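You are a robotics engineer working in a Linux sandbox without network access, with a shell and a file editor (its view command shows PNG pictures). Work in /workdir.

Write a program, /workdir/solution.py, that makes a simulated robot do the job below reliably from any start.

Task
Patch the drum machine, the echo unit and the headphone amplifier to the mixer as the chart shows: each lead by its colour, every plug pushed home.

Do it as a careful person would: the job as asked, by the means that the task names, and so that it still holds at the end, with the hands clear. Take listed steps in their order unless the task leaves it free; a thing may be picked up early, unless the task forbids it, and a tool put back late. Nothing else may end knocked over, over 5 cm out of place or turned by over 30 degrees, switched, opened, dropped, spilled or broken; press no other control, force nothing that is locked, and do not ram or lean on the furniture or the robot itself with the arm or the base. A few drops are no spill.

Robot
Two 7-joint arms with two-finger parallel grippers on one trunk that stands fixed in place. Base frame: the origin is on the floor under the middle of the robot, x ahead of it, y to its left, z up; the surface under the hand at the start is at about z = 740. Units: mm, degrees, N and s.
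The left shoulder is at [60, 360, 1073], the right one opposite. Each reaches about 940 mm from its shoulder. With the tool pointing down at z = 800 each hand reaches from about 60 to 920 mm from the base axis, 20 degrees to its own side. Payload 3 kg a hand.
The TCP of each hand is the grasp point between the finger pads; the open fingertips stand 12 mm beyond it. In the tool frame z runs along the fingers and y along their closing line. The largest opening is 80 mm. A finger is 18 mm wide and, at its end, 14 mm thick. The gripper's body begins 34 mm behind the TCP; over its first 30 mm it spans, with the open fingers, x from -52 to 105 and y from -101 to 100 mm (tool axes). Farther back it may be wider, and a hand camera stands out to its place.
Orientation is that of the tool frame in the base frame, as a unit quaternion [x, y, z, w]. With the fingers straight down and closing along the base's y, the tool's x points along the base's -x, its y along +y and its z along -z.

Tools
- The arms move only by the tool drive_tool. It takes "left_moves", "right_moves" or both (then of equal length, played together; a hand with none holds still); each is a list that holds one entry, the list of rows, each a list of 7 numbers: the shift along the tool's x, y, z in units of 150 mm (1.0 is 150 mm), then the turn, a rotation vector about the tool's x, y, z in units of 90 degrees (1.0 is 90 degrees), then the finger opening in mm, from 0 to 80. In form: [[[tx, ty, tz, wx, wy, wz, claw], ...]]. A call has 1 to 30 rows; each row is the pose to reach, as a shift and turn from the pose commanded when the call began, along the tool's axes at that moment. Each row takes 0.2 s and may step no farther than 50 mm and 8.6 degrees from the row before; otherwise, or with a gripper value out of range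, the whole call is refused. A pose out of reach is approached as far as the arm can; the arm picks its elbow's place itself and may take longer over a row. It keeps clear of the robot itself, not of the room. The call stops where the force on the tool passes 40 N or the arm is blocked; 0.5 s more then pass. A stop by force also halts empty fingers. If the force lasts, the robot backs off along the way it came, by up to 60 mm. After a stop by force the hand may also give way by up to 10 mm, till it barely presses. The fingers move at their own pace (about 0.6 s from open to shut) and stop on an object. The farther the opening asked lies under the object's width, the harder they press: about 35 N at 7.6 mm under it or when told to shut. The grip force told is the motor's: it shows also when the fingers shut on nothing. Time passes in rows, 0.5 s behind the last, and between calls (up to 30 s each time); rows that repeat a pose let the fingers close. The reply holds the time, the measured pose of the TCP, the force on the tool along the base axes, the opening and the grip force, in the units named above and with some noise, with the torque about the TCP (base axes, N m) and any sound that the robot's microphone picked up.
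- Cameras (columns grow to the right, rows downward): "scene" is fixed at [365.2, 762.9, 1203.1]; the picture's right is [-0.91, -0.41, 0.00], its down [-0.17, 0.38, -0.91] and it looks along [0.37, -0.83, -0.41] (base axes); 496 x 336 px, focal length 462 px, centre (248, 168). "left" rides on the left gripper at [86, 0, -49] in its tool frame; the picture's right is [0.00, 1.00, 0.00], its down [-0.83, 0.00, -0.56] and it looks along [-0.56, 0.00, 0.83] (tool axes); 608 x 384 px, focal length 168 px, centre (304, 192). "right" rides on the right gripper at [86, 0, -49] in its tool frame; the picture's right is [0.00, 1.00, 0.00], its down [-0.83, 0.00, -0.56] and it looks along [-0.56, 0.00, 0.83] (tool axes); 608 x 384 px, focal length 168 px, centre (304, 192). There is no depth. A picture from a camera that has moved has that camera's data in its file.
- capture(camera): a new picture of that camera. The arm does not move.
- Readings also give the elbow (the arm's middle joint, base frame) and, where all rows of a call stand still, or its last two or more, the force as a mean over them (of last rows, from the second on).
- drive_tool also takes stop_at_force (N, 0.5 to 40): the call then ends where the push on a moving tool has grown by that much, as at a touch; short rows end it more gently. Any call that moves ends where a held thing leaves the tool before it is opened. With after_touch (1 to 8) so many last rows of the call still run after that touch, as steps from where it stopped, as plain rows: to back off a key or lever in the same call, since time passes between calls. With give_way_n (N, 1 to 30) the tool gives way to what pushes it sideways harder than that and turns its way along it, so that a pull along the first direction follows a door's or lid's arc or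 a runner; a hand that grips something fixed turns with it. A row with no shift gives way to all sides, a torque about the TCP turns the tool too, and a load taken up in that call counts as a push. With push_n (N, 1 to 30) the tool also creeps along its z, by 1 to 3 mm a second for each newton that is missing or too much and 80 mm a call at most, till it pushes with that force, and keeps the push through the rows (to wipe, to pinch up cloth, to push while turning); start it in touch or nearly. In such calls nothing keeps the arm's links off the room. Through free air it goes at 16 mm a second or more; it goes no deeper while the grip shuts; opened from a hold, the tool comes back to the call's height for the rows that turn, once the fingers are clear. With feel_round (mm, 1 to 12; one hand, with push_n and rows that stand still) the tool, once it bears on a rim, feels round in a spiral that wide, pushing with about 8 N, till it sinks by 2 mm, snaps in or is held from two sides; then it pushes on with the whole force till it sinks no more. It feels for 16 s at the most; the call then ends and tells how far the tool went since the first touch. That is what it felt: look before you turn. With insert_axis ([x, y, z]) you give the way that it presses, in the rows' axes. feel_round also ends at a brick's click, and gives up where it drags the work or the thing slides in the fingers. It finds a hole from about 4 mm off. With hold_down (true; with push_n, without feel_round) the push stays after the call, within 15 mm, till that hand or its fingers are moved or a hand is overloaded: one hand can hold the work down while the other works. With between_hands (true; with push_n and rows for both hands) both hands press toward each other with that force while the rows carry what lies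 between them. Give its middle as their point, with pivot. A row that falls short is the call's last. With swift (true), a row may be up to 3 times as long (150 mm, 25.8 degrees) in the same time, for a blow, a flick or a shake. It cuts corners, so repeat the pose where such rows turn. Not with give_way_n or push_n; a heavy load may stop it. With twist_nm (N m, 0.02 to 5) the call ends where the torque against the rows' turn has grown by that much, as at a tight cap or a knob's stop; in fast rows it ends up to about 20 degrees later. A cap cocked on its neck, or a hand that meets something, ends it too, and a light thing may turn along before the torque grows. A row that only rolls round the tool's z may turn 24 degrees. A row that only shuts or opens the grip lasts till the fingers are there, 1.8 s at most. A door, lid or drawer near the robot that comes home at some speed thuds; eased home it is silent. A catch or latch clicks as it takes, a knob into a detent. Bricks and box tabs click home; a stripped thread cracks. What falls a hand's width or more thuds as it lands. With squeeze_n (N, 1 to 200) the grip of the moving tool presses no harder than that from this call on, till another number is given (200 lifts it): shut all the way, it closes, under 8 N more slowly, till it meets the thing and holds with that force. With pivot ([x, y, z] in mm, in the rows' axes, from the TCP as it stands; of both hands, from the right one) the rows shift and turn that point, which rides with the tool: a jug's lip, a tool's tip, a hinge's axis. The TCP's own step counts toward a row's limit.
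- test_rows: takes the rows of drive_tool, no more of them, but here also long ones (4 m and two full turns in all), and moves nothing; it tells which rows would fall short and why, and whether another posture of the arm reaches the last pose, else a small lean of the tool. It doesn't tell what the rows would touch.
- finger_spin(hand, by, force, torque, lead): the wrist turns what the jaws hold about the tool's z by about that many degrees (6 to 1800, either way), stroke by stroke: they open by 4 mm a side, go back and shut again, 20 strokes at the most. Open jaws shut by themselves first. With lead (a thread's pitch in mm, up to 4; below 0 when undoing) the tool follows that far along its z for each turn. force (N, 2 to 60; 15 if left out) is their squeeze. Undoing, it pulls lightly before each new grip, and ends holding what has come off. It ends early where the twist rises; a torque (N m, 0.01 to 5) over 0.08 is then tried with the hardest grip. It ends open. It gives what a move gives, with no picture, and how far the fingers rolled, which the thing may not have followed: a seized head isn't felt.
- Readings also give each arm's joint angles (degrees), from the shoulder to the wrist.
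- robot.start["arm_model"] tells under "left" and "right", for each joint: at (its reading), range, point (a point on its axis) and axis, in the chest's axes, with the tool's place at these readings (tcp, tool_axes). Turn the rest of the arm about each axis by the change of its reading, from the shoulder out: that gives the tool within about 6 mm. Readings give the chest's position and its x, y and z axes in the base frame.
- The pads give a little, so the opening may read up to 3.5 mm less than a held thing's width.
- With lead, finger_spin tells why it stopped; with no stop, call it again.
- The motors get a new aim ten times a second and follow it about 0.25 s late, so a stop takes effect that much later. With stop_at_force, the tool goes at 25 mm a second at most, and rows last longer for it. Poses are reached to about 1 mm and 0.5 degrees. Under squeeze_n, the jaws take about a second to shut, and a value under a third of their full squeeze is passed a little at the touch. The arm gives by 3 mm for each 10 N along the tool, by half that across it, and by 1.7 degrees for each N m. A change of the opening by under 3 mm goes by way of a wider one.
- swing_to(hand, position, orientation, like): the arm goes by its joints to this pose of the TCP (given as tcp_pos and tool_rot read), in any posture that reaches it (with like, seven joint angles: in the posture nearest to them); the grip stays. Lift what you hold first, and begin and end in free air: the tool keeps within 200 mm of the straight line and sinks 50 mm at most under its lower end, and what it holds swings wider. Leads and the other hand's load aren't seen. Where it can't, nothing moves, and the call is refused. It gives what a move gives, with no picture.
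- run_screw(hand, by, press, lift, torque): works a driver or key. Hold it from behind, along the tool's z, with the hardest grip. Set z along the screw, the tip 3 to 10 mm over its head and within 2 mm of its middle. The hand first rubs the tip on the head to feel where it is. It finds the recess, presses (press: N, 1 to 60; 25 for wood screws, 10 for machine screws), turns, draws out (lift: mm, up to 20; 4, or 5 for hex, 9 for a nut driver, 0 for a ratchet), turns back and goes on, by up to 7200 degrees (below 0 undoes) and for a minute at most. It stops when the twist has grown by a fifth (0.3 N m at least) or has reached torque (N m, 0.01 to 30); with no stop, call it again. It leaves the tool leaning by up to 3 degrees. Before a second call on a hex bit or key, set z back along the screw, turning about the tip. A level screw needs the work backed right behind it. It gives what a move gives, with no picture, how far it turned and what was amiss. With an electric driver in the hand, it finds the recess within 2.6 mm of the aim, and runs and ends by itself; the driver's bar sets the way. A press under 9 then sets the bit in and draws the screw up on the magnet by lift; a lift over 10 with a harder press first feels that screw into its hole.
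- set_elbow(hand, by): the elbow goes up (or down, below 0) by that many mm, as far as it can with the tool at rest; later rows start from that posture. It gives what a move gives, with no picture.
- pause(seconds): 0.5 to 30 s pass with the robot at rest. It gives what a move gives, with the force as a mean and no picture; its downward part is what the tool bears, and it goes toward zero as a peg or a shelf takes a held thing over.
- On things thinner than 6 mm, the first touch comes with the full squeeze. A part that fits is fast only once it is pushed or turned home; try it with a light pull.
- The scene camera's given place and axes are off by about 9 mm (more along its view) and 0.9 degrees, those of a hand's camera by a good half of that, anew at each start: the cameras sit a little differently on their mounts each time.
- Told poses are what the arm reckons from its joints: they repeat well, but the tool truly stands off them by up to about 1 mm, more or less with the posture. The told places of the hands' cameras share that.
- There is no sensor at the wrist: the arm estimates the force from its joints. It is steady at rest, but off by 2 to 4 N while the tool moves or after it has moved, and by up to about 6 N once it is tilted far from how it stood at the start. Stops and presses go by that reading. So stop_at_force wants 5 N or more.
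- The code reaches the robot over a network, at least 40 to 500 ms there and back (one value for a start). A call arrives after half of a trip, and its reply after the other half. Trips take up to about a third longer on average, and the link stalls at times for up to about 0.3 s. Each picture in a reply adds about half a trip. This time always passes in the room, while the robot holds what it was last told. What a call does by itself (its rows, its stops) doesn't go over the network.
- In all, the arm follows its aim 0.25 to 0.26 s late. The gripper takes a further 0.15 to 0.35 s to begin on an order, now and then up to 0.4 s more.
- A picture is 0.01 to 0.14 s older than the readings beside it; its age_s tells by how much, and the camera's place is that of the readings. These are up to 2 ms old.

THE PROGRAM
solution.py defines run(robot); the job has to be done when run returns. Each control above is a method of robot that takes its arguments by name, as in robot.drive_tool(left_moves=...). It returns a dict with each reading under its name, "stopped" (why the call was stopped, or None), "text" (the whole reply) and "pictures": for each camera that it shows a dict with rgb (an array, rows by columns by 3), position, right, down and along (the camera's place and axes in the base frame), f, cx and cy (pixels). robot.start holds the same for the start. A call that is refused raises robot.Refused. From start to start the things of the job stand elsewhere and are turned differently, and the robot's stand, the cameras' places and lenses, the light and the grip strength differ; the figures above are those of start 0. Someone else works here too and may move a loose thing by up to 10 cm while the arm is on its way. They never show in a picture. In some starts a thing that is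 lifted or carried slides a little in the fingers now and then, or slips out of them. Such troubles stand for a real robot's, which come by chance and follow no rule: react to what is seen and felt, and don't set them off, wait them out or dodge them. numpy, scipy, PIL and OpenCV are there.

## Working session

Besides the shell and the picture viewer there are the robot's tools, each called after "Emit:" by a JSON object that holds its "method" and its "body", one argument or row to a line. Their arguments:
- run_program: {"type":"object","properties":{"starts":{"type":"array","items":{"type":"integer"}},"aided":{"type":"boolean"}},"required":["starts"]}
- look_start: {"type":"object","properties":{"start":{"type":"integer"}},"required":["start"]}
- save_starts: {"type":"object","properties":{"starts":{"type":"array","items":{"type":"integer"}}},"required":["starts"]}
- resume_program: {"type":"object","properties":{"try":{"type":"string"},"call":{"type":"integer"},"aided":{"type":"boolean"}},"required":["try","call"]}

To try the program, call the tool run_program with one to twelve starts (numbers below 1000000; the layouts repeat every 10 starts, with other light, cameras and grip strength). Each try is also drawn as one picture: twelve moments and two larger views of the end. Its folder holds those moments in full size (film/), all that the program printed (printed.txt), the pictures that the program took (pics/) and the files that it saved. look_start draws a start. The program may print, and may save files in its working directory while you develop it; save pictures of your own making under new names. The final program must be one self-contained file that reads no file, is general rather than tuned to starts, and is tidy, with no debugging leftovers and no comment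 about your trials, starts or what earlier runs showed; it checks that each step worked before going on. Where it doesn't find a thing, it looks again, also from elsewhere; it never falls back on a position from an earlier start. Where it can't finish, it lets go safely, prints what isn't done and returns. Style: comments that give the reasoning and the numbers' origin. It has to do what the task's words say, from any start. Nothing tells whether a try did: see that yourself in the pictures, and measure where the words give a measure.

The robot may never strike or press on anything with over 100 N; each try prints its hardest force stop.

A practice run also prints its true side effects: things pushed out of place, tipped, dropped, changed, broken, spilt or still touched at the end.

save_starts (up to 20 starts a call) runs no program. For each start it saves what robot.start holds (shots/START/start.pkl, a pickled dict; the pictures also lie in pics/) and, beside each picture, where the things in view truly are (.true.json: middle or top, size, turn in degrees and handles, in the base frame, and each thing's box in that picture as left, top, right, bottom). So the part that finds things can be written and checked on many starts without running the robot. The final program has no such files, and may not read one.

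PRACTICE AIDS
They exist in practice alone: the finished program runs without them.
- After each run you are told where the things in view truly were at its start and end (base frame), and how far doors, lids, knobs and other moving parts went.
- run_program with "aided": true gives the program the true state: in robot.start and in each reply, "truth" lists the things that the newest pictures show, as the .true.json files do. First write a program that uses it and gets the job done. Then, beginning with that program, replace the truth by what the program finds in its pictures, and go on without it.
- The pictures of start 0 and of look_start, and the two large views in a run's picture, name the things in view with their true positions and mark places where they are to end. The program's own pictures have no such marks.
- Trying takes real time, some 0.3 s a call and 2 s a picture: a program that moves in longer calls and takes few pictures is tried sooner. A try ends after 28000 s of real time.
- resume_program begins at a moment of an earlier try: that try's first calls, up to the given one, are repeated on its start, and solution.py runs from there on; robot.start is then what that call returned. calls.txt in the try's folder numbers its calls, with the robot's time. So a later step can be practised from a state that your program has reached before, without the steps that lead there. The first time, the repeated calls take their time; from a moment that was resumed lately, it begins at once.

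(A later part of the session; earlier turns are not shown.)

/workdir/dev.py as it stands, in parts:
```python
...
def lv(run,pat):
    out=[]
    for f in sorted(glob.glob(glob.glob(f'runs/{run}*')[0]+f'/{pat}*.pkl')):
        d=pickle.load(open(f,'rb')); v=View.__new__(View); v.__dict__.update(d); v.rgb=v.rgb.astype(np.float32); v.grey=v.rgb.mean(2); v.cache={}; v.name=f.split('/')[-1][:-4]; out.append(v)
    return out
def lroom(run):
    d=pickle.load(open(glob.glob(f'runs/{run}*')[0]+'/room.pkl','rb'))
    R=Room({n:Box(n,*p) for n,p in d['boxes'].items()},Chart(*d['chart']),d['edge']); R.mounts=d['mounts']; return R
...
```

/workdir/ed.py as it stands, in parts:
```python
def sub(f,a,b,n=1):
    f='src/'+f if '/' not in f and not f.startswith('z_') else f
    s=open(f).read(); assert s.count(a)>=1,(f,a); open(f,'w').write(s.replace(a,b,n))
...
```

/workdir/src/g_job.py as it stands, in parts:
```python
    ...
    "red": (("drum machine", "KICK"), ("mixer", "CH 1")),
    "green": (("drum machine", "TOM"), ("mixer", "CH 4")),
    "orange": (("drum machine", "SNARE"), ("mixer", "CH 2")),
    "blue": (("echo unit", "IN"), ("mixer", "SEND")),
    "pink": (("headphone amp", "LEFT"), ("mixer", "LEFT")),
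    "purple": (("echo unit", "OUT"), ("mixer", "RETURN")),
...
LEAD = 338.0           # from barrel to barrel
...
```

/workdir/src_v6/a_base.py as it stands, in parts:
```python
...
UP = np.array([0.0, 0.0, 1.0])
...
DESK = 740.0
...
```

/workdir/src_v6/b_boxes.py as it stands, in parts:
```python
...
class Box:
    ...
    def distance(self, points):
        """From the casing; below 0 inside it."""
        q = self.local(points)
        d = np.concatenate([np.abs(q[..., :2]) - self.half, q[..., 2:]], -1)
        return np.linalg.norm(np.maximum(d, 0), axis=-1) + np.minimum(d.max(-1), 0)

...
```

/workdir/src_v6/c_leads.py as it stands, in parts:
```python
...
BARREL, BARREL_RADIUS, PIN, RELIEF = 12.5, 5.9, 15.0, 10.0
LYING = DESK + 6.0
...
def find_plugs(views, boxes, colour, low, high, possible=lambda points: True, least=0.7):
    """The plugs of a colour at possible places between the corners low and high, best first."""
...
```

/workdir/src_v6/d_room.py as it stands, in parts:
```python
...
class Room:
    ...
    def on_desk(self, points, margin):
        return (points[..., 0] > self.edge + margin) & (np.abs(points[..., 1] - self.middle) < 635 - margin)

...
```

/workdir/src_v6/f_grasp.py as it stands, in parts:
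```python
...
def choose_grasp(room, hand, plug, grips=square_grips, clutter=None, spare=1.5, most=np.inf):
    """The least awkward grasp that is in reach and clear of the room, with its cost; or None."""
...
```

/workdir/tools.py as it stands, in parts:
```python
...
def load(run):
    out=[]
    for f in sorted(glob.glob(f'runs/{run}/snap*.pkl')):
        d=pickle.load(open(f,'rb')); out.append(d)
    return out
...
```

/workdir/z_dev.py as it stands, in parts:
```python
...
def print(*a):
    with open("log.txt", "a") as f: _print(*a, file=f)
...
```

```bash
cd /workdir; cat src/b_boxes.py z_dev.py; cat mkres.py mk2.py; cat t24.py tr.py
```

```text
# ---------------------------------------------------------------- the four boxes

# Panels as measured in rectified pictures, from the panel's middle: u toward the back, v to the left.
# tint is the panel's colour as a share of the colour of its jacks' collars.
BOX_DEPTH = 136.0
PANELS = {
    "drum machine": dict(width=166.0, height=45.0, tint=(1.10, 1.10, 0.95), jacks={
        "KICK": (45.0, -16.3), "HAT": (45.0, -58.3), "SNARE": (2.0, -16.3), "TOM": (2.0, -58.3)}),
    "mixer": dict(width=238.0, height=50.5, tint=(0.50, 0.53, 0.58), jacks={
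        "CH 1": (45.0, 96.8), "CH 3": (45.0, 51.8), "SEND": (45.0, -43.5), "LEFT": (45.0, -91.5),
        "CH 2": (2.0, 96.8), "CH 4": (2.0, 51.8), "RETURN": (2.0, -43.5), "RIGHT": (2.0, -91.5)}),
    "echo unit": dict(width=78.0, height=45.0, tint=(0.22, 0.66, 0.63), jacks={
        "IN": (45.0, 0.0), "OUT": (2.0, 0.0)}),
    "headphone amp": dict(width=86.0, height=45.0, tint=(0.22, 0.22, 0.23), jacks={
        "LEFT": (45.0, 0.0), "RIGHT": (2.0, 0.0)}),
}
ROW_GAP = 43.0


class Box:
    def __init__(self, name, middle, yaw):
        self.name, self.middle, self.yaw = name, np.array(middle, float), yaw
        self.panel = PANELS[name]
        self.half = np.array([BOX_DEPTH, self.panel["width"]]) / 2

    def place(self, u, v, w=0.0):
        """A point of the panel's frame in the room."""
        return self.middle + turn(UP, self.yaw) @ [u, v, w]

    def local(self, points):
        return (np.asarray(points, float) - self.middle) @ turn(UP, self.yaw)

    def jack(self, label):
        return self.place(*self.panel["jacks"][label])

    def distance(self, points):
        """From the casing; below 0 inside it."""
        q = self.local(points)
        d = np.concatenate([np.abs(q[..., :2]) - self.half, q[..., 2:]], -1)
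        return np.linalg.norm(np.maximum(d, 0), axis=-1) + np.minimum(d.max(-1), 0)

    def corners(self, grow=0.0):
        low = DESK - self.middle[2]
        return np.array([self.place(a * (self.half[0] + grow), b * (self.half[1] + grow), w)
                         for a in (-1, 1) for b in (-1, 1) for w in (low, grow)])


def jack_likeness(top_view, step):
    """A jack is a dark 5 mm hole in an evenly bright 14 mm collar; lettering is not even all round."""
    smooth = cv2.GaussianBlur(top_view, (0, 0), 0.7 / step)
    around = [ndimage.shift(smooth, 4.7 / step * heading(a)[:2], order=1, mode="nearest") for a in range(0, 360, 30)]
    low, high = np.min(around, 0), np.max(around, 0)
    return (low - smooth - 0.5 * (high - low)) / (high + 20.0)


def find_jacks(view, z, middle, reach, step=1.0):
    """Jacks on the level z within reach (x, y) of middle."""
    points = grid(np.arange(-reach[0], reach[0], step), np.arange(-reach[1], reach[1], step), [0.0])[:, :, 0]
    points = points + [middle[0], middle[1], z]
    score = jack_likeness(view.sample(view.grey, points), step)
    return points[(score > 0.04) & (score == ndimage.maximum_filter(score, int(9 / step)))]


def centre_jack(view, guess, reach=5.0):
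    """The hole's middle on the level of guess, to a tenth of a millimetre or two, or None."""
    step = 0.25
    span = np.arange(-reach - 5, reach + 5.01, step)
    points = grid(span, span, [0.0])[:, :, 0] + guess
    if not view.sees(points[::len(span) - 1, ::len(span) - 1]).all():
        return None
    radius = np.linalg.norm(grid(*[np.arange(-5, 5.01, step)] * 2), axis=-1)
    pattern = cv2.GaussianBlur((radius > 2.3).astype(np.float32), (0, 0), 0.8 / step)
    match = cv2.matchTemplate(view.sample(view.grey, points), pattern, cv2.TM_CCOEFF_NORMED,
                              mask=(radius <= 5).astype(np.float32))
    match = np.nan_to_num(match, nan=0.0, posinf=0.0, neginf=0.0)
    peak = np.unravel_index(match.argmax(), match.shape)
    if match[peak] < 0.75 or min(peak) == 0 or max(peak) == len(match) - 1:
        return None
    weight = np.maximum(match - 0.93 * match[peak], 0)
    weight[np.linalg.norm(grid(*[np.arange(len(match))] * 2) - peak, axis=-1) > 6] = 0
    return guess + np.append(np.array(ndimage.center_of_mass(weight)) * step - reach, 0.0)


def collar_colour(view, jack):
    return np.median(view.sample(view.rgb, [jack + 4.7 * heading(a) for a in range(0, 360, 45)]), 0)


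def panel_name(view, back, front):
    """Which box a column of two jacks belongs to, by the panel's colour beside them."""
    side = np.cross(UP, unit(back - front))
    beside = [j + s * side for j in (back, front) for s in (-14, -11, 11, 14)]
    tint = np.median(view.sample(view.rgb, beside), 0) / (collar_colour(view, back) + 1)

    def unlike(name):
        d = np.log(tint + 0.05) - np.log(np.array(PANELS[name]["tint"]) + 0.05)
        return abs(d.mean()) + 2 * d.std()
    name = min(PANELS, key=unlike)
    return name if unlike(name) < 0.7 else None


def fit_box(name, found):
    """The panel's pose that puts its jacks on the places found, {label: point}."""
    model = np.array([complex(*PANELS[name]["jacks"][label]) for label in found])
    seen = np.array([complex(*p[:2]) for p in found.values()])
    spin = np.vdot(model - model.mean(), seen - seen.mean())
    middle = seen.mean() - model.mean() * spin / abs(spin)
    return Box(name, [middle.real, middle.imag, np.mean([p[2] for p in found.values()])], np.degrees(np.angle(spin)))


def boxes_in(view):
    """Each column of two jacks proposes a pose for its box; it counts if it explains most of that box's jacks."""
    columns = {}
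    for back, front in itertools.permutations(find_jacks(view, DESK + 47, view.eye + [90, 0, 0], (190, 330)), 2):
        if abs(np.linalg.norm(back - front) - ROW_GAP) < 5 and abs(bearing(back - front)) < 35:
            columns.setdefault(panel_name(view, back, front), []).append((back, front))
    columns.pop(None, None)
    for name, pairs in columns.items():
        labels, jacks = list(PANELS[name]["jacks"]), np.concatenate(pairs)
        for pair, column in itertools.product(pairs, zip(labels, labels[len(labels) // 2:])):
            found = dict(zip(column, pair))
            for _ in range(3):
                box = fit_box(name, found)
                for label in labels:
                    gaps = np.linalg.norm(jacks - box.jack(label), axis=1)
                    if gaps.min() < 9:
                        found[label] = jacks[gaps.argmin()]
            if len(found) > len(labels) / 2:
                yield box


def find_boxes(views):
    """For each box, the pose on which most views agree."""
    seen = [box for view in views for box in boxes_in(view)]

    def support(box):
        return sum(max(25 - np.linalg.norm(b.middle - box.middle), 0) for b in seen if b.name == box.name)
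    return {box.name: box for box in sorted(seen, key=support)}


def calibrate(views, boxes):
    """Both cameras' mounting errors and colour casts, and the boxes' poses, from the jacks seen from all sides."""
    names = list(boxes)
    x = np.concatenate([np.zeros(12)] + [[*boxes[n].middle, boxes[n].yaw] for n in names])
    # The mounts are off by some 5 mm and half a degree, more along the view.
    spread = np.tile([4.0, 4.0, 8.0, 0.7, 0.7, 0.7], 2)

    def unpack(x):
        for view in views:
            view.remount(x[:6] if view.hand == "left" else x[6:12])
        return {n: Box(n, p[:3], p[3]) for n, p in zip(names, x[12:].reshape(-1, 4))}

    def misfit(x):
        now = unpack(x)
        jacks = {(n, label): now[n].jack(label) for n in names for label in PANELS[n]["jacks"]}
        pixels = [view.project(jacks[key]) - uv for view, key, uv in sights]
        return np.concatenate(pixels + [0.3 * x[:12] / spread])

    for reach, slack in ((14.0, 3.0), (7.0, 1.0), (3.0, 0.3)):
        now, sights = unpack(x), []
        for view, n in itertools.product(views, names):
            for label in PANELS[n]["jacks"]:
                guess = now[n].jack(label)
                sight = guess - view.eye
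                if np.linalg.norm(sight) < 330 and unit(sight)[2] < -0.4:
                    hole = centre_jack(view, guess, reach)
                    if hole is not None:
                        sights.append((view, (n, label), view.project(hole)))
        if len(sights) < 30:
            raise Trouble("too few jacks seen to set up the cameras")
        x = least_squares(misfit, x, loss="cauchy", f_scale=slack, max_nfev=25).x
    error = np.median(np.linalg.norm(misfit(x)[:-12].reshape(-1, 2), axis=1))
    if error > 0.8:
        raise Trouble("the pictures of the jacks do not agree")
    boxes, whites = unpack(x), {}
    if any(abs(box.middle[2] - DESK - box.panel["height"]) > 2.5 for box in boxes.values()):
        raise Trouble("a box was taken for another")
    for hand in HANDS:
        collars = np.array([collar_colour(v, boxes[n].jack(label)) for v, (n, label), _ in sights
                            if v.hand == hand and n != "drum machine"])
        whites[hand] = np.median(collars / collars.mean(1, keepdims=True), 0).astype(np.float32)
    return {"left": x[:6], "right": x[6:12]}, whites, boxes


# ======== development hooks
import pickle, time, traceback
np.set_printoptions(precision=1, suppress=True, linewidth=200)
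N = [0]
_print = print
def print(*a):
    with open("log.txt", "a") as f: _print(*a, file=f)
_look = Arms.look
def dump(name, obj):
    pickle.dump(obj, open(name, "wb"))
def vstate(v):
    return dict(rgb=v.rgb.astype(np.uint8), f=v.f, centre=v.centre, told_eye=v.told_eye, told_axes=v.told_axes, hand=v.hand, tcp=v.tcp,
                tool=v.tool, opening=v.opening, white=v.white, eye=v.eye, axes=v.axes)
def look(self, hand, tag=""):
    v = _look(self, hand); N[0] += 1
    import sys
    tag = tag or sys._getframe(1).f_code.co_name.strip("<>")
    v.truth = self.told.get("truth"); v.name = f"v{N[0]:03d}_{hand[0]}_{tag}"
    dump(v.name + ".pkl", dict(vstate(v), truth=v.truth, told={k: x for k, x in self.told.items() if k not in ("pictures", "arm_model", "truth", "text")}))
    return v
Arms.look = look
def scene(self, tag):
    p = self.arms.call("capture", camera="scene")["pictures"]["scene"]
    cv2.imwrite(f"s{N[0]:03d}_{tag}.png", np.asarray(p["rgb"])[..., ::-1])
def mark(self, tag, *hands, **more):
    T = f"t={self.arms.told['t']:.0f} c={CALLS[0]}"
    if tag == "plans":
        print("  plugs", *[f"{p.middle} b{bearing(p.axis):.0f} z{p.axis[2]:.2f} s{p.score:.2f};" for p in more["plugs"]], "plans", *[f"{c:.1f} {g.tcp} {lean_and_yaw('left', g.axes, 0).round()};" for c, g in more["plans"]], T)
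        return
    if tag == "ready":
        dump(f"state{CALLS[0]:04d}.pkl", state(self))
        return print("== ready", more["colour"], *[f"{p.middle} b{bearing(p.axis):.0f} s{p.score:.2f};" for p in more["plugs"]], T, f"v={N[0]}")
    if tag == "note":
        return print("  note", *hands)
    if tag == "push":
        r = more["reply"]; h = hands[0]
        print("  push", self.arms.pose(h)[0] - more["hole"] - HOLD * UP, r[h + "_ft_force"], "stop" if r["stopped"] else "", "SNAP" if "snap" in str(r.get("heard")) else "", T)
        return
    if tag == "rubbed": print("  rubbed", T)
    if tag in MARKS:
        for h in hands:
            v = self.arms.look(h, tag)
            near = [t for t in (v.truth or []) if "jack plug" in t["name"] and np.linalg.norm(np.array(t["centre"]) - v.tcp) < 35]
            print(f"  [{v.name} {T} w={self.arms.width(h):.1f} F={self.arms.told[h + '_ft_force']} M={self.arms.told[h + '_wrist_torque']} q3={self.arms.joints(h)[2]}]", *[((np.array(t["centre"]) - v.tcp) @ v.tool, t["yaw"], t["tilt"]) for t in near])
    if tag in SCENES:
        scene(self, tag)
CALLS = [0]
_call = Arms.call
def call(self, control, **a):
    reply = _call(self, control, **a)
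    CALLS[0] += 1
    if reply.get("heard") and "snap" not in reply["heard"]: print("  !", reply["heard"], reply["t"], CALLS[0])
    if control == "swing_to": print("  swing", a["hand"], np.array(self.joints(a["hand"])), reply["stopped"])
    return reply
Arms.call = call
_plug_one = Job.plug_one
def plug_one(self, colour, wide, fussy):
    print(f"== {colour} {self.open_ends(colour)[0][1]} wide={wide} t={self.arms.told['t']:.0f} c={CALLS[0]} v={N[0]}")
    dump(f"state{CALLS[0]:04d}.pkl", state(self))
    return _plug_one(self, colour, wide, fussy)
Job.plug_one = plug_one
def state(job):
    r = job.room
    return dict(boxes={n: (b.middle.tolist(), float(b.yaw)) for n, b in r.boxes.items()}, chart=(r.chart.foot.tolist(), float(r.chart.yaw)), edge=float(r.edge), plugged=dict(r.plugged),
                mounts={h: m.tolist() for h, m in job.arms.mounts.items()}, whites={h: m.tolist() for h, m in job.arms.whites.items()}, opening={h: float(o) for h, o in job.arms.opening.items()})
def restore(job, d):
    job.room = Room({n: Box(n, *p) for n, p in d["boxes"].items()}, Chart(*d["chart"]), d["edge"]); job.room.plugged = d["plugged"]
    job.arms.mounts = {h: np.array(m) for h, m in d["mounts"].items()}; job.arms.whites = {h: np.array(m, np.float32) for h, m in d["whites"].items()}; job.arms.opening = d["opening"]
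for _n in ("free_lead", "rake", "aim", "lay_down"):
    def _w(self, *a, _f=getattr(Job, _n), _n=_n):
        print("  " + _n, *[x.name if isinstance(x, Box) else [p[0] for p in x[::3]] if isinstance(x, list) else x[:, 2] if getattr(x, "shape", 0) == (3, 3) else x for x in a])
        return _f(self, *a)
    setattr(Job, _n, _w)
Job.mark = mark
def saveroom(job):
    r = job.room
    dump("room.pkl", dict(boxes={n: (b.middle, b.yaw) for n, b in r.boxes.items()}, chart=(r.chart.foot, r.chart.yaw), edge=r.edge, mounts=job.arms.mounts, whites=job.arms.whites))
_track = Room.track
def track(self, box, views, lost=False):
    old = np.append(box.middle, box.yaw); seen = _track(self, box, views, lost); d = np.append(box.middle, box.yaw) - old
    if np.abs(d).max() > 2.5: print("  track", box.name, d)
    return seen
Room.track = track
MARKS = "trouble lifted caught".split(); SCENES = "trouble".split()
_survey = Job.survey
def survey(self, shift):
    _survey(self, shift); saveroom(self)
Job.survey = survey
_run = run
def run(robot):
    try:
        _run(robot)
    finally:
        _print(open("log.txt").read().splitlines()[-1][:100])
# mkres.py run call 'code' -> exp.py that restores that state and runs code
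import sys,pickle,glob
d=pickle.load(open(glob.glob(f'runs/{sys.argv[1]}*')[0]+f'/state{int(sys.argv[2]):04d}.pkl','rb'))
open('exp.py','w').write(f'''def run(robot):
    job = Job(robot); restore(job, {d!r}); saveroom(job); CALLS[0] = {int(sys.argv[2])}
'''+''.join('    '+l+'\n' for l in sys.argv[3].split('\n')))
# mk2.py 'run:statecall:time:setup' ... 'code' -> exp.py dispatching on the start's time
import sys,pickle,glob
out='def run(robot):\n    job = Job(robot); t0 = robot.start["t"]; arms = job.arms\n'
for a in sys.argv[1:-1]:
    r,c,t,setup=a.split(':',3)
    d=pickle.load(open(glob.glob(f'runs/{r}*')[0]+f'/state{int(c):04d}.pkl','rb'))
    out+=f'    if abs(t0 - {t}) < 3:\n        restore(job, {d!r}); CALLS[0] = {int(c)}; {setup or "pass"}\n'
out+='    saveroom(job)\n'+''.join('    '+l+'\n' for l in sys.argv[-1].split('\n'))
open('exp.py','w').write(out)
exec(open('dev.py').read())
import sys
ims=[]
for a in sys.argv[3:]:
    r,n=a.split(':')
    if n.startswith('s'):
        f=glob.glob(glob.glob(f'runs/{r}*')[0]+f'/{n}*.png')[0]; im=cv2.resize(cv2.imread(f)[...,::-1],(608,384)).astype(np.float32)
    else: im=lv(r,f'v{int(n):03d}')[0].rgb.copy()
    cv2.putText(im,a,(2,12),0,0.45,(255,255,0),1); ims.append(im)
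sheet(ims,int(sys.argv[1]),scale=float(sys.argv[2]))
import sys,re,glob,os
# condensed log: one line per plug_one
for d in sorted(glob.glob(f'runs/{sys.argv[1]}*')):
    out=[];cur=None
    for l in open(d+'/log.txt'):
        l=l.rstrip()
        if l.startswith('== ready'): continue
        if l.startswith('=='):
            m=re.match(r'== (\w+) (.*) wide=(\w)\w+ t=(\d+) c=(\d+) v=(\d+)',l); cur=[f'{m[1][:3]} c{m[5]} v{m[6]}','']; out.append(cur)
        elif cur is None:
            if not l.startswith(' '): out.append(['pre',l[:80]])
        elif l.startswith('  aim'): cur[1]+='|'
        elif l.startswith('  push'): cur[1]+='S' if 'SNAP' in l else 'p'
        elif l.startswith(('  rake','  free_lead','  lay_down')): cur[1]+=' '+l.split()[0]+' '
        elif l.startswith('  track'): cur[1]+=' '+re.sub(' +',' ',l)[:45]+' '
        elif l.startswith('  note run up') and float(l.split()[3])>1: cur[1]+=' plough%.0f '%float(l.split()[3])
        elif l.startswith('  !'): cur[1]+=l.strip()[:25]
        elif not l.startswith(' '): cur[1]+=' <'+l.split(': ',1)[-1][:70]+'>'
    ok=lambda c: re.fullmatch(r'(\|p{0,2}Sp?){2}( <All eight leads are patched.>)?',c[1])
    print(d[5:], 'clean:',sum(bool(ok(c)) for c in out), 'DONE' if out and 'All eight' in out[-1][1] else 'NOT DONE')
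    for b in [' '.join(c) for c in out if not ok(c)][:int(sys.argv[2]) if len(sys.argv)>2 else 99]: print('   ',b[:220])
```

```bash
cd /workdir; cat ed.py; python - <<'E'
from ed import *
sub('src/g_job.py','''    "green": (("drum machine", "TOM"), ("mixer", "CH 4")),
    "orange": (("drum machine", "SNARE"), ("mixer", "CH 2")),
''','''    "orange": (("drum machine", "SNARE"), ("mixer", "CH 2")),
    "green": (("drum machine", "TOM"), ("mixer", "CH 4")),
''')
E
sed -n 5,16p src/g_job.py; ls runs | tail -20; grep -n "== black" -A28 runs/034_start54/log.txt | head -70; sed -n 835,870p runs/034_start54/calls.txt | cut -c1-200
```

```text
def sub(f,a,b,n=1):
    f='src/'+f if '/' not in f and not f.startswith('z_') else f
    s=open(f).read(); assert s.count(a)>=1,(f,a); open(f,'w').write(s.replace(a,b,n))
def cut(f,a,b,new):
    f='src/'+f if '/' not in f and not f.startswith('z_') else f
    s=open(f).read(); i=s.index(a); j=s.index(b,i); open(f,'w').write(s[:i]+new+s[j:])
# The chart, back row of jacks first: the hand leans over the front row to reach it.
PATCH = {
    "yellow": (("drum machine", "HAT"), ("mixer", "CH 3")),
    "red": (("drum machine", "KICK"), ("mixer", "CH 1")),
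    "orange": (("drum machine", "SNARE"), ("mixer", "CH 2")),
    "green": (("drum machine", "TOM"), ("mixer", "CH 4")),
    "blue": (("echo unit", "IN"), ("mixer", "SEND")),
    "pink": (("headphone amp", "LEFT"), ("mixer", "LEFT")),
    "purple": (("echo unit", "OUT"), ("mixer", "RETURN")),
    "black": (("headphone amp", "RIGHT"), ("mixer", "RIGHT")),
}

031_start32
031_start36
031_start40
031_start44
031_start45
032_start31
033_start31
033_start32
033_start36
033_start40
033_start44
033_start45
034_start33
034_start37
034_start39
034_start50
034_start54
034_start55
035_start55
036_start55
135:== black RIGHT wide=False t=1362 c=768 v=148
136-  plugs [871.9 -77.2 746. ] b92 z0.00 s0.94; [ 888.3 -410.6  746. ] b-87 z0.00 s0.89; plans 6.2 [ 886.5 -407.8  758.2] [-27. -14.   0. 110.]; t=1373 c=776
137-  note bring right [ 888.3 -410.6  746. ] (np.float64(1.6), array([116.7,  30. ,   0. ])) [ 874.9 -431.7  776.4]
138-  note spares (1.5,) [ 885.3 -411.5  749.3] 0.9349497143245129 (np.float64(1.4346485260770976), array([ 883.9, -409. ,  758. ]), 31.6)
139-  note run up 0.0
140-  note width 10.4
141-  note place [ 859.9 -433.   778. ] [-17.1  -4.7   0.  -83.4]
142:== black RIGHT wide=False t=1403 c=790 v=154
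143-  plugs [ 870.9 -104.3  746. ] b83 z0.00 s0.96; [ 861.2 -437.   746. ] b-87 z0.00 s0.91; plans 4.8 [ 869.1 -108.   757.9] [  37.  -14.    0. -106.]; 2.0 [ 860.6 -437.1  755.2] [  0.  -4.   0. -87.]; t=1414 c=798
144-  note spares (1.5,) [ 861.3 -439.3  746. ] 0.9305656100350694 (np.float64(0.6585950413223142), array([ 860.7, -439.3,  755.2]), 22.0)
145-  note run up 0.0
146-  note width 10.9
147-  plugs [ 728.8  -64.6 1080.1] b-9 z-1.00 s0.83; plans t=1491 c=837
148-  [v163_l_caught t=1497 c=840 w=2.2 F=[2.5, -0.7, -1.9] M=[0.09, -0.07, -0.06] q3=24.2]
149-  aim right ('headphone amp', 'RIGHT') [ 650.4 -301.1  785.9]
150-  push [-0.6 -0.7 23. ] [0.6, -2.6, 1.2] stop  t=1516 c=854
151-  push [-3.2 -0.6 -2.5] [1.2, -1.0, 2.4] stop SNAP t=1522 c=855
152-  push [-3.3 -0.6 -2.5] [0.2, -1.0, 2.6] stop  t=1524 c=856
153-black lead: the plug slipped out
154-  [v166_l_trouble t=1532 c=861 w=0.0 F=[2.5, -1.3, -0.3] M=[0.18, 0.06, -0.24] q3=9.1]
155-  [v167_r_trouble t=1532 c=861 w=50.1 F=[1.2, -1.0, -0.5] M=[0.04, 0.09, 0.17] q3=9.0]
156-  swing left [-13.5  19.5  -0.8  98.2   0.   62.3 -14.4] None
157:== black RIGHT wide=True t=1546 c=870 v=167
158-black lead: no loose black plug in sight
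159-  [v180_l_trouble t=1578 c=894 w=24.1 F=[0.9, -0.2, 0.3] M=[0.01, 0.11, 0.0] q3=-0.8]
160-  [v181_r_trouble t=1578 c=894 w=80.1 F=[-0.3, -0.7, -0.3] M=[0.05, -0.04, 0.02] q3=-4.7]
161-  swing right [-14.   19.5  -0.2  98.3   0.   62.1 -13.9] None
162:== black RIGHT wide=True t=1595 c=902 v=181
163-black lead: no loose black plug in sight
164-  [v194_l_trouble t=1625 c=926 w=24.1 F=[-0.3, -0.3, -0.6] M=[0.05, 0.06, 0.02] q3=-1.0]
165-  [v195_r_trouble t=1625 c=926 w=80.1 F=[-0.4, -1.7, 0.2] M=[0.18, -0.1, 0.04] q3=0.3]
166:== black RIGHT wide=True t=1642 c=933 v=195
167-black lead: no loose black plug in sight
168-  [v208_l_trouble t=1673 c=957 w=24.1 F=[0.5, -0.2, -0.2] M=[-0.08, 0.09, -0.01] q3=-1.2]
169-  [v209_r_trouble t=1673 c=957 w=80.1 F=[-0.1, 0.4, 0.7] M=[-0.04, -0.12, -0.02] q3=-6.9]
170-  swing right [-12.6  19.9  -1.7  97.7   0.7  62.7 -14.5] None
171:== black RIGHT wide=True t=1692 c=965 v=209
172-black lead: no loose black plug in sight
173-  [v222_l_trouble t=1722 c=989 w=24.1 F=[1.1, -0.2, -0.6] M=[-0.04, 0.1, -0.03] q3=-1.4]
174-  [v223_r_trouble t=1722 c=989 w=80.1 F=[-1.2, -1.0, 0.0] M=[-0.06, -0.13, 0.02] q3=-0.5]
175:== black RIGHT wide=True t=1739 c=996 v=223
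176-black lead: no loose black plug in sight
177-  [v236_l_trouble t=1770 c=1020 w=24.1 F=[-0.6, -0.6, 0.2] M=[0.01, 0.05, 0.08] q3=-1.5]
178-  [v237_r_trouble t=1770 c=1020 w=80.1 F=[-0.9, -1.0, -0.6] M=[0.08, -0.16, 0.0] q3=-8.0]
179-  swing right [-13.6  19.7  -0.7  98.    0.2  62.3 -14.4] None
180:== black RIGHT wide=True t=1789 c=1028 v=237
181-black lead: no loose black plug in sight
182-  [v250_l_trouble t=1818 c=1052 w=24.1 F=[-0.2, -0.6, 0.8] M=[0.13, 0.05, -0.02] q3=-1.7]
183-  [v251_r_trouble t=1818 c=1052 w=80.1 F=[-3.2, -2.3, 1.4] M=[0.2, -0.45, 0.05] q3=0.1]
184:== black RIGHT wide=True t=1835 c=1059 v=251
185-black lead: no loose black plug in sight
186-  [v264_l_trouble t=1866 c=1083 w=24.1 F=[-1.0, 0.1, -0.1] M=[0.06, 0.01, -0.1] q3=-1.8]
187-  [v265_r_trouble t=1866 c=1083 w=80.1 F=[0.1, -1.6, -0.3] M=[0.08, -0.18, 0.02] q3=-7.3]
188-  swing right [-13.6  19.7  -0.7  98.    0.4  62.4 -14.3] None
189-LEFT of the headphone amp is open again
190-== pink LEFT wide=False t=1912 c=1110 v=273
191-pink lead: no loose pink plug in sight
192-  [v286_l_trouble t=1942 c=1134 w=80.1 F=[-0.4, 1.1, -0.3] M=[-0.17, -0.05, 0.07] q3=-2.8]
193-  [v287_r_trouble t=1942 c=1134 w=80.1 F=[1.0, -0.7, 1.0] M=[0.01, 0.03, 0.01] q3=2.0]
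194-  swing right [-14.   19.6  -0.2  98.1   0.   62.2 -14.2] None
195-== pink LEFT wide=True t=1960 c=1142 v=287
196-pink lead: no loose pink plug in sight
197-  [v300_l_trouble t=1988 c=1166 w=80.1 F=[0.3, -0.4, 0.9] M=[0.14, -0.01, -0.04] q3=-2.9]
198-  [v301_r_trouble t=1988 c=1166 w=80.1 F=[0.2, -1.1, 0.5] M=[0.22, -0.03, 0.05] q3=2.8]
199-== pink LEFT wide=True t=2005 c=1173 v=301
200-pink lead: no loose pink plug in sight
201-  [v314_l_trouble t=2034 c=1197 w=80.1 F=[0.4, 0.9, 0.7] M=[-0.01, 0.17, -0.02] q3=-2.9]
202-  [v315_r_trouble t=2034 c=1197 w=80.1 F=[-0.4, -0.5, -0.3] M=[-0.01, -0.13, -0.02] q3=-3.4]
203-  swing right [-14.   19.6  -0.3  98.1   0.2  62.4 -14.4] None
204-== pink LEFT wide=True t=2051 c=1205 v=315
835 1489.6 s capture
836 1491.0 s drive_tool
837 1491.2 s capture
838 1494.1 s drive_tool
839 1495.3 s drive_tool
840 1497.0 s drive_tool
841 1497.1 s capture
842 1499.0 s drive_tool
843 1502.9 s drive_tool
844 1505.5 s drive_tool
845 1507.5 s drive_tool
846 1509.7 s drive_tool
847 1509.9 s capture
848 1511.2 s drive_tool
849 1511.4 s capture
850 1512.3 s drive_tool
851 1513.1 s drive_tool
852 1514.0 s drive_tool
853 1514.8 s drive_tool
854 1515.8 s drive_tool
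855 1522.1 s drive_tool
856 1523.8 s drive_tool
857 1525.4 s drive_tool
858 1526.9 s drive_tool
859 1528.5 s drive_tool
860 1530.8 s drive_tool
861 1531.6 s drive_tool
862 1531.8 s capture
863 1532.0 s capture
864 1532.2 s capture
865 1533.9 s drive_tool
866 1535.5 s drive_tool
867 1539.8 s drive_tool
868 1541.4 s swing_to
869 1543.3 s drive_tool
870 1546.1 s drive_tool
```

```bash
cd /workdir; grep -c "slipped" runs/0[23]*/log.txt | grep -v ":0"; grep -B3 "slipped" runs/03[0-4]*/log.txt | cut -c1-200 | head -80; ls runs/034_start54 | grep -v pkl | head -50
```

```text
runs/034_start54/log.txt:1
runs/034_start54/log.txt-  push [-0.6 -0.7 23. ] [0.6, -2.6, 1.2] stop  t=1516 c=854
runs/034_start54/log.txt-  push [-3.2 -0.6 -2.5] [1.2, -1.0, 2.4] stop SNAP t=1522 c=855
runs/034_start54/log.txt-  push [-3.3 -0.6 -2.5] [0.2, -1.0, 2.6] stop  t=1524 c=856
runs/034_start54/log.txt:black lead: the plug slipped out
calls.txt
film
film.png
log.txt
pics
printed.txt
s167_trouble.png
s181_trouble.png
s195_trouble.png
s209_trouble.png
s223_trouble.png
s237_trouble.png
s251_trouble.png
s265_trouble.png
s287_trouble.png
s301_trouble.png
s315_trouble.png
s329_trouble.png
s343_trouble.png
s357_trouble.png
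s371_trouble.png
s385_trouble.png
s399_trouble.png
s413_trouble.png
solution.py
```

```bash
cd /workdir; cat dev.py | head -60; python t24.py 3 1.0 034_start54:163 034_start54:166 034_start54:167 034_start54:171 034_start54:172 034_start54:173 034_start54:174 034_start54:178 034_start54:179; grep -n "CH 2" -A5 runs/034_start50/log.txt | head -20
```

```text
import glob,pickle,time
exec(''.join(open(f).read() for f in sorted(glob.glob('src/*.py'))))
np.set_printoptions(precision=2,suppress=True,linewidth=170)
def mkview(d,mount=None):
    h=d['cam']; s=d['state']
    return View(d['pic'],h,np.array(s[h+'_tcp_pos']),Rotation.from_quat(s[h+'_tool_rot']).as_matrix(),s[h+'_grip_width'],np.zeros(6) if mount is None else mount[h])
def loadviews(run,mount=None):
    return [mkview(d,mount) for d in (pickle.load(open(f,'rb')) for f in sorted(glob.glob(f'runs/{run}/snap*.pkl'))) if d['cam']!='scene']
def save(f,rgb): cv2.imwrite(f,np.ascontiguousarray(np.clip(rgb,0,255).astype(np.uint8)[...,::-1]))
def ortho(v,z,x0,x1,y0,y1,s=1.,im=None):
    return v.sample(v.rgb if im is None else im,grid(np.arange(x1,x0,-s),np.arange(y1,y0,-s),[z])[:,:,0])
def survey(s):
    cal=pickle.load(open('cal.pkl','rb'))[s]
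    V=loadviews(f'004_start{s}',cal[0])
    for v in V: v.white=cal[2][v.hand]
    return V,{n:Box(n,*p) for n,p in cal[1].items()}
def truths(s):
    import json
    T={}
    for f in glob.glob(f'shots/{s}/pics/*.true.json'):
        for t in json.load(open(f))['things']:
            if 'jack plug' in t['name']: T.setdefault(t['name'].split()[0],set()).add(tuple(t['centre']))
    return T
def lv(run,pat):
    out=[]
    for f in sorted(glob.glob(glob.glob(f'runs/{run}*')[0]+f'/{pat}*.pkl')):
        d=pickle.load(open(f,'rb')); v=View.__new__(View); v.__dict__.update(d); v.rgb=v.rgb.astype(np.float32); v.grey=v.rgb.mean(2); v.cache={}; v.name=f.split('/')[-1][:-4]; out.append(v)
    return out
def lroom(run):
    d=pickle.load(open(glob.glob(f'runs/{run}*')[0]+'/room.pkl','rb'))
    R=Room({n:Box(n,*p) for n,p in d['boxes'].items()},Chart(*d['chart']),d['edge']); R.mounts=d['mounts']; return R
def sheet(ims,cols,f='v/a.png',scale=1.):
    ims=[cv2.resize(np.ascontiguousarray(i,np.float32),None,fx=scale,fy=scale,interpolation=cv2.INTER_CUBIC if scale>1 else cv2.INTER_AREA) for i in ims]
    ims+=[np.zeros_like(ims[0])]*(-len(ims)%cols)
    save(f,np.concatenate([np.concatenate(ims[i:i+cols],1) for i in range(0,len(ims),cols)],0))
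74:  aim left ('mixer', 'CH 2') [660.  119.9 785.9]
75-  push [ 0.1 -0.4  3.7] [0.6, 0.1, 0.3] stop  t=912 c=459
76-  push [ 0.4 -0.6  1.9] [1.2, -0.2, 0.4] stop  t=914 c=460
77-  push [ 0.8 -0.9  7. ] [1.1, -1.4, 2.4] stop  t=922 c=464
78:  aim left ('mixer', 'CH 2') [660.  119.9 785.9]
79-  push [ 0.5 -0.  19.7] [-0.1, -0.8, 1.4] stop  t=936 c=474
80-  push [-2.  -1.4  6.8] [-0.3, -1.5, 1.4] stop  t=948 c=475
81-  push [-1.7 -1.4  6.8] [-0.3, -0.7, 1.9] stop  t=950 c=476
82-  push [-1.  -1.4 11.5] [2.5, -0.4, 3.3] stop SNAP t=958 c=480
83-  swing left [-14.   19.6  -0.3  98.2   0.1  62.1 -14.1] None
```

View /workdir/v/a.png

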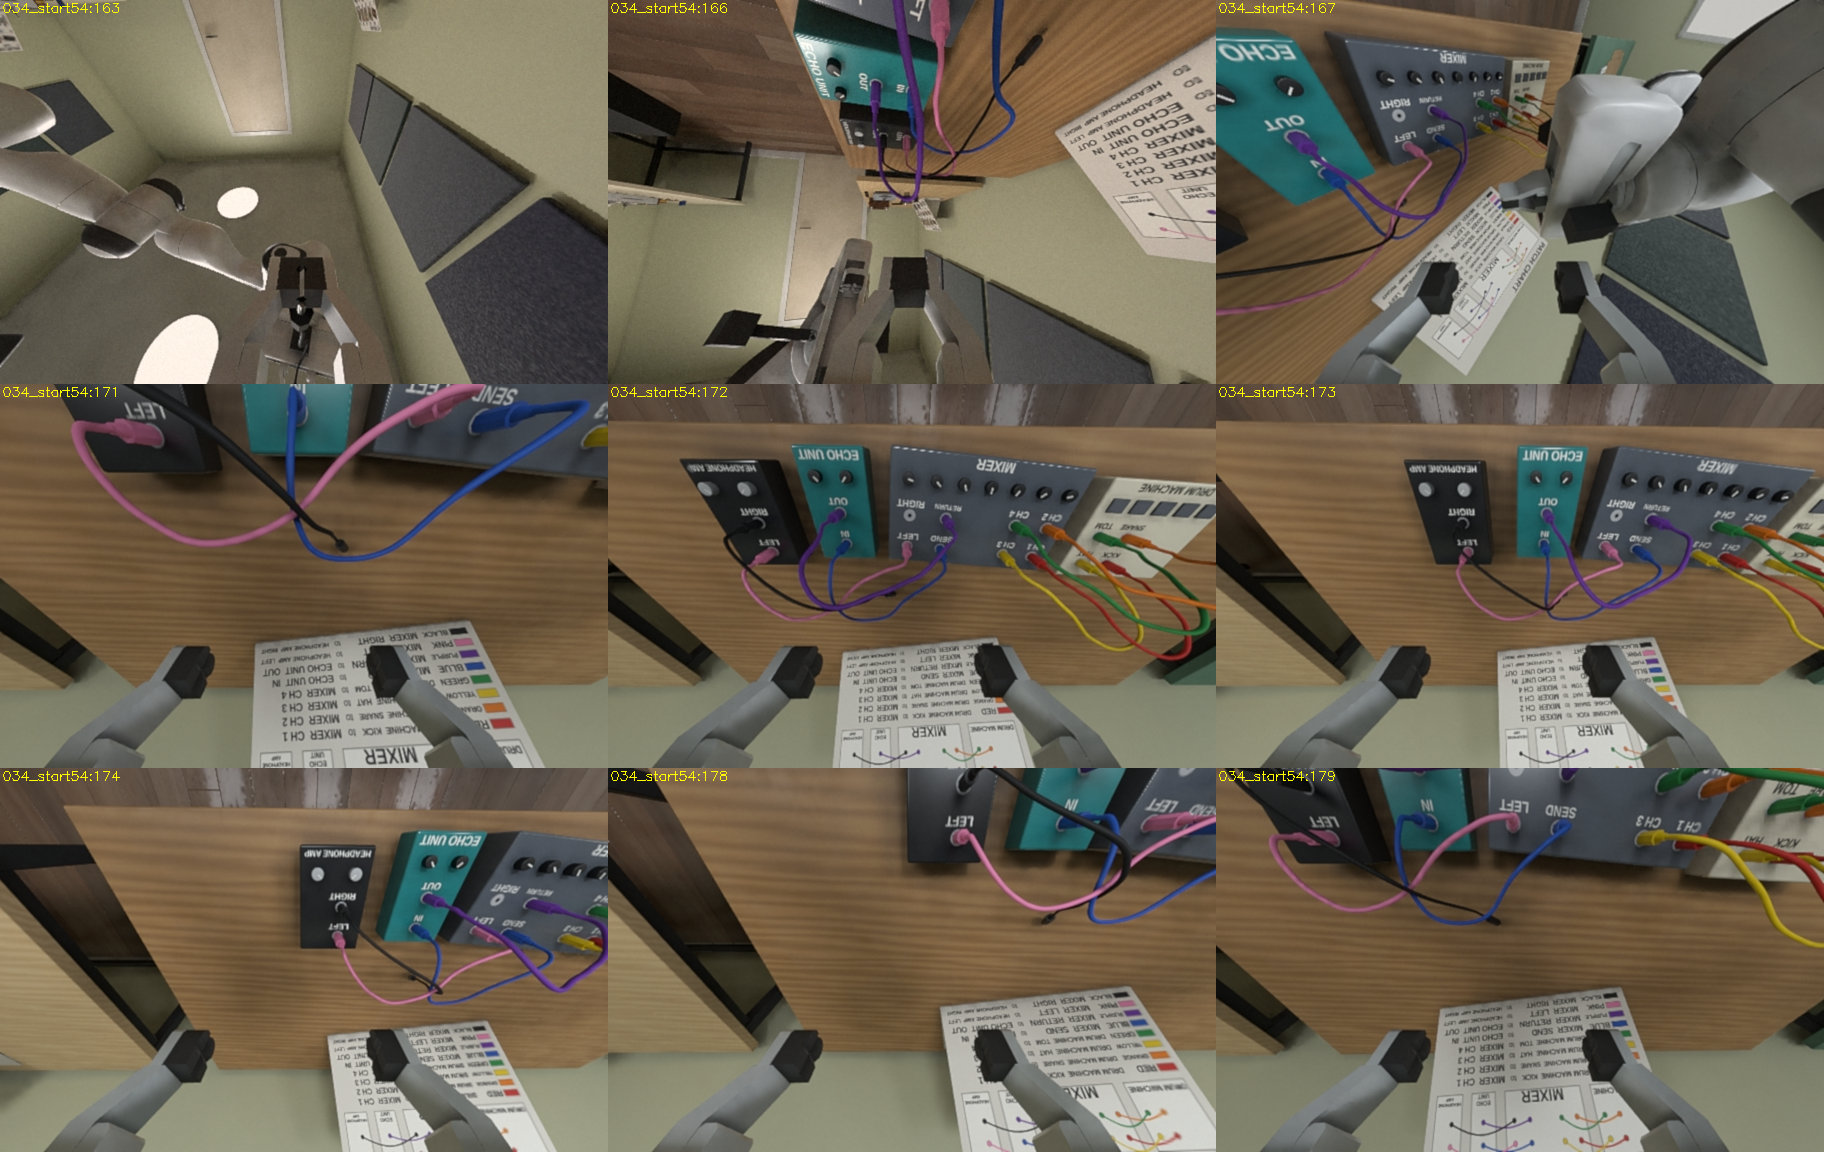

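```bash
cd /workdir; cat > t57.py <<'E'
exec(open('dev.py').read())
R=lroom('034_start54'); st=pickle.load(open('runs/034_start54/state0870.pkl','rb'))
R.boxes={n:Box(n,*p) for n,p in st['boxes'].items()}; R.plugged=st['plugged']
for a,b in ((168,179),(182,193),(196,207)):
    V=[lv('034_start54',f'v{n:03d}')[0] for n in range(a,b+1)]
    jack=R.jack(('headphone amp','RIGHT'))
    def possible(points):
        fine=(R.chart.distance(points)>8)&R.on_desk(points,10)
        for key,pl in R.plugged.items():
            gap=np.linalg.norm(points-R.jack(key)-BARREL*UP,axis=-1)
            fine&=(gap>22)&((gap<LEAD-30)|(pl!='black'))
        fine&=np.min([b.distance(points) for b in R.boxes.values()],0)>14
        return fine
    t=time.time()
    P=find_plugs(V,R.boxes,'black',(R.edge,jack[1]-450,LYING),(980,jack[1]+450,DESK+100),possible,least=0.2)
    print(time.time()-t,[(p.middle,p.axis,round(p.score,2)) for p in P])
    for p in P[:1]:
        for g in (square_grips,askew_grips):
            pl=choose_grasp(R,'right',p,g); print(g.__name__,pl and (pl[0],pl[1].tcp,pl[1].angles,pl[1].held.axis,pl[1].bite))
E
python t57.py
```

```text
10.303324460983276 [(array([ 653.86, -319.06,  812.29]), array([-0.88,  0.42,  0.23]), np.float64(0.52)), (array([ 796.38, -134.35,  763.63]), array([ 0.47,  0.64, -0.61]), np.float64(0.48))]
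square_grips (np.float64(6.109939021616263), array([ 654.2 , -319.45,  815.24]), array([130.74, -10.  ,   0.  ]), array([-1.  , -0.  , -0.08]), np.float64(9.65893716916452))
askew_grips (np.float64(2.5427234272637382), array([ 653.86, -319.06,  815.29]), array([130.74,   0.  ,   0.  ]), array([-0.97, -0.  , -0.25]), np.float64(10.951538843680085))
9.999664306640625 [(array([ 796.54, -134.12,  763.25]), array([ 0.47,  0.64, -0.61]), np.float64(0.5))]
square_grips (np.float64(2.5580801546228518), array([ 795.54, -135.47,  767.54]), array([53.48,  0.  ,  0.  ]), array([-0.79,  0.  ,  0.61]), np.float64(12.624565185644627))
askew_grips (0.02040816326530612, array([ 795.79, -135.14,  767.42]), array([53.48,  5.  ,  0.  ]), array([-0.84, -0.  ,  0.54]), np.float64(12.435441482868804))
10.318383693695068 [(array([ 797.1 , -133.83,  762.8 ]), array([ 0.46,  0.63, -0.62]), np.float64(0.48))]
square_grips (np.float64(2.793171071397671), array([ 796.11, -135.19,  767.14]), array([54.06,  0.  ,  0.  ]), array([-0.78, -0.  ,  0.62]), np.float64(12.64884056447705))
askew_grips (0.02040816326530612, array([ 796.35, -134.87,  767.02]), array([54.06,  5.  ,  0.  ]), array([-0.83,  0.  ,  0.55]), np.float64(12.477240719197374))
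```

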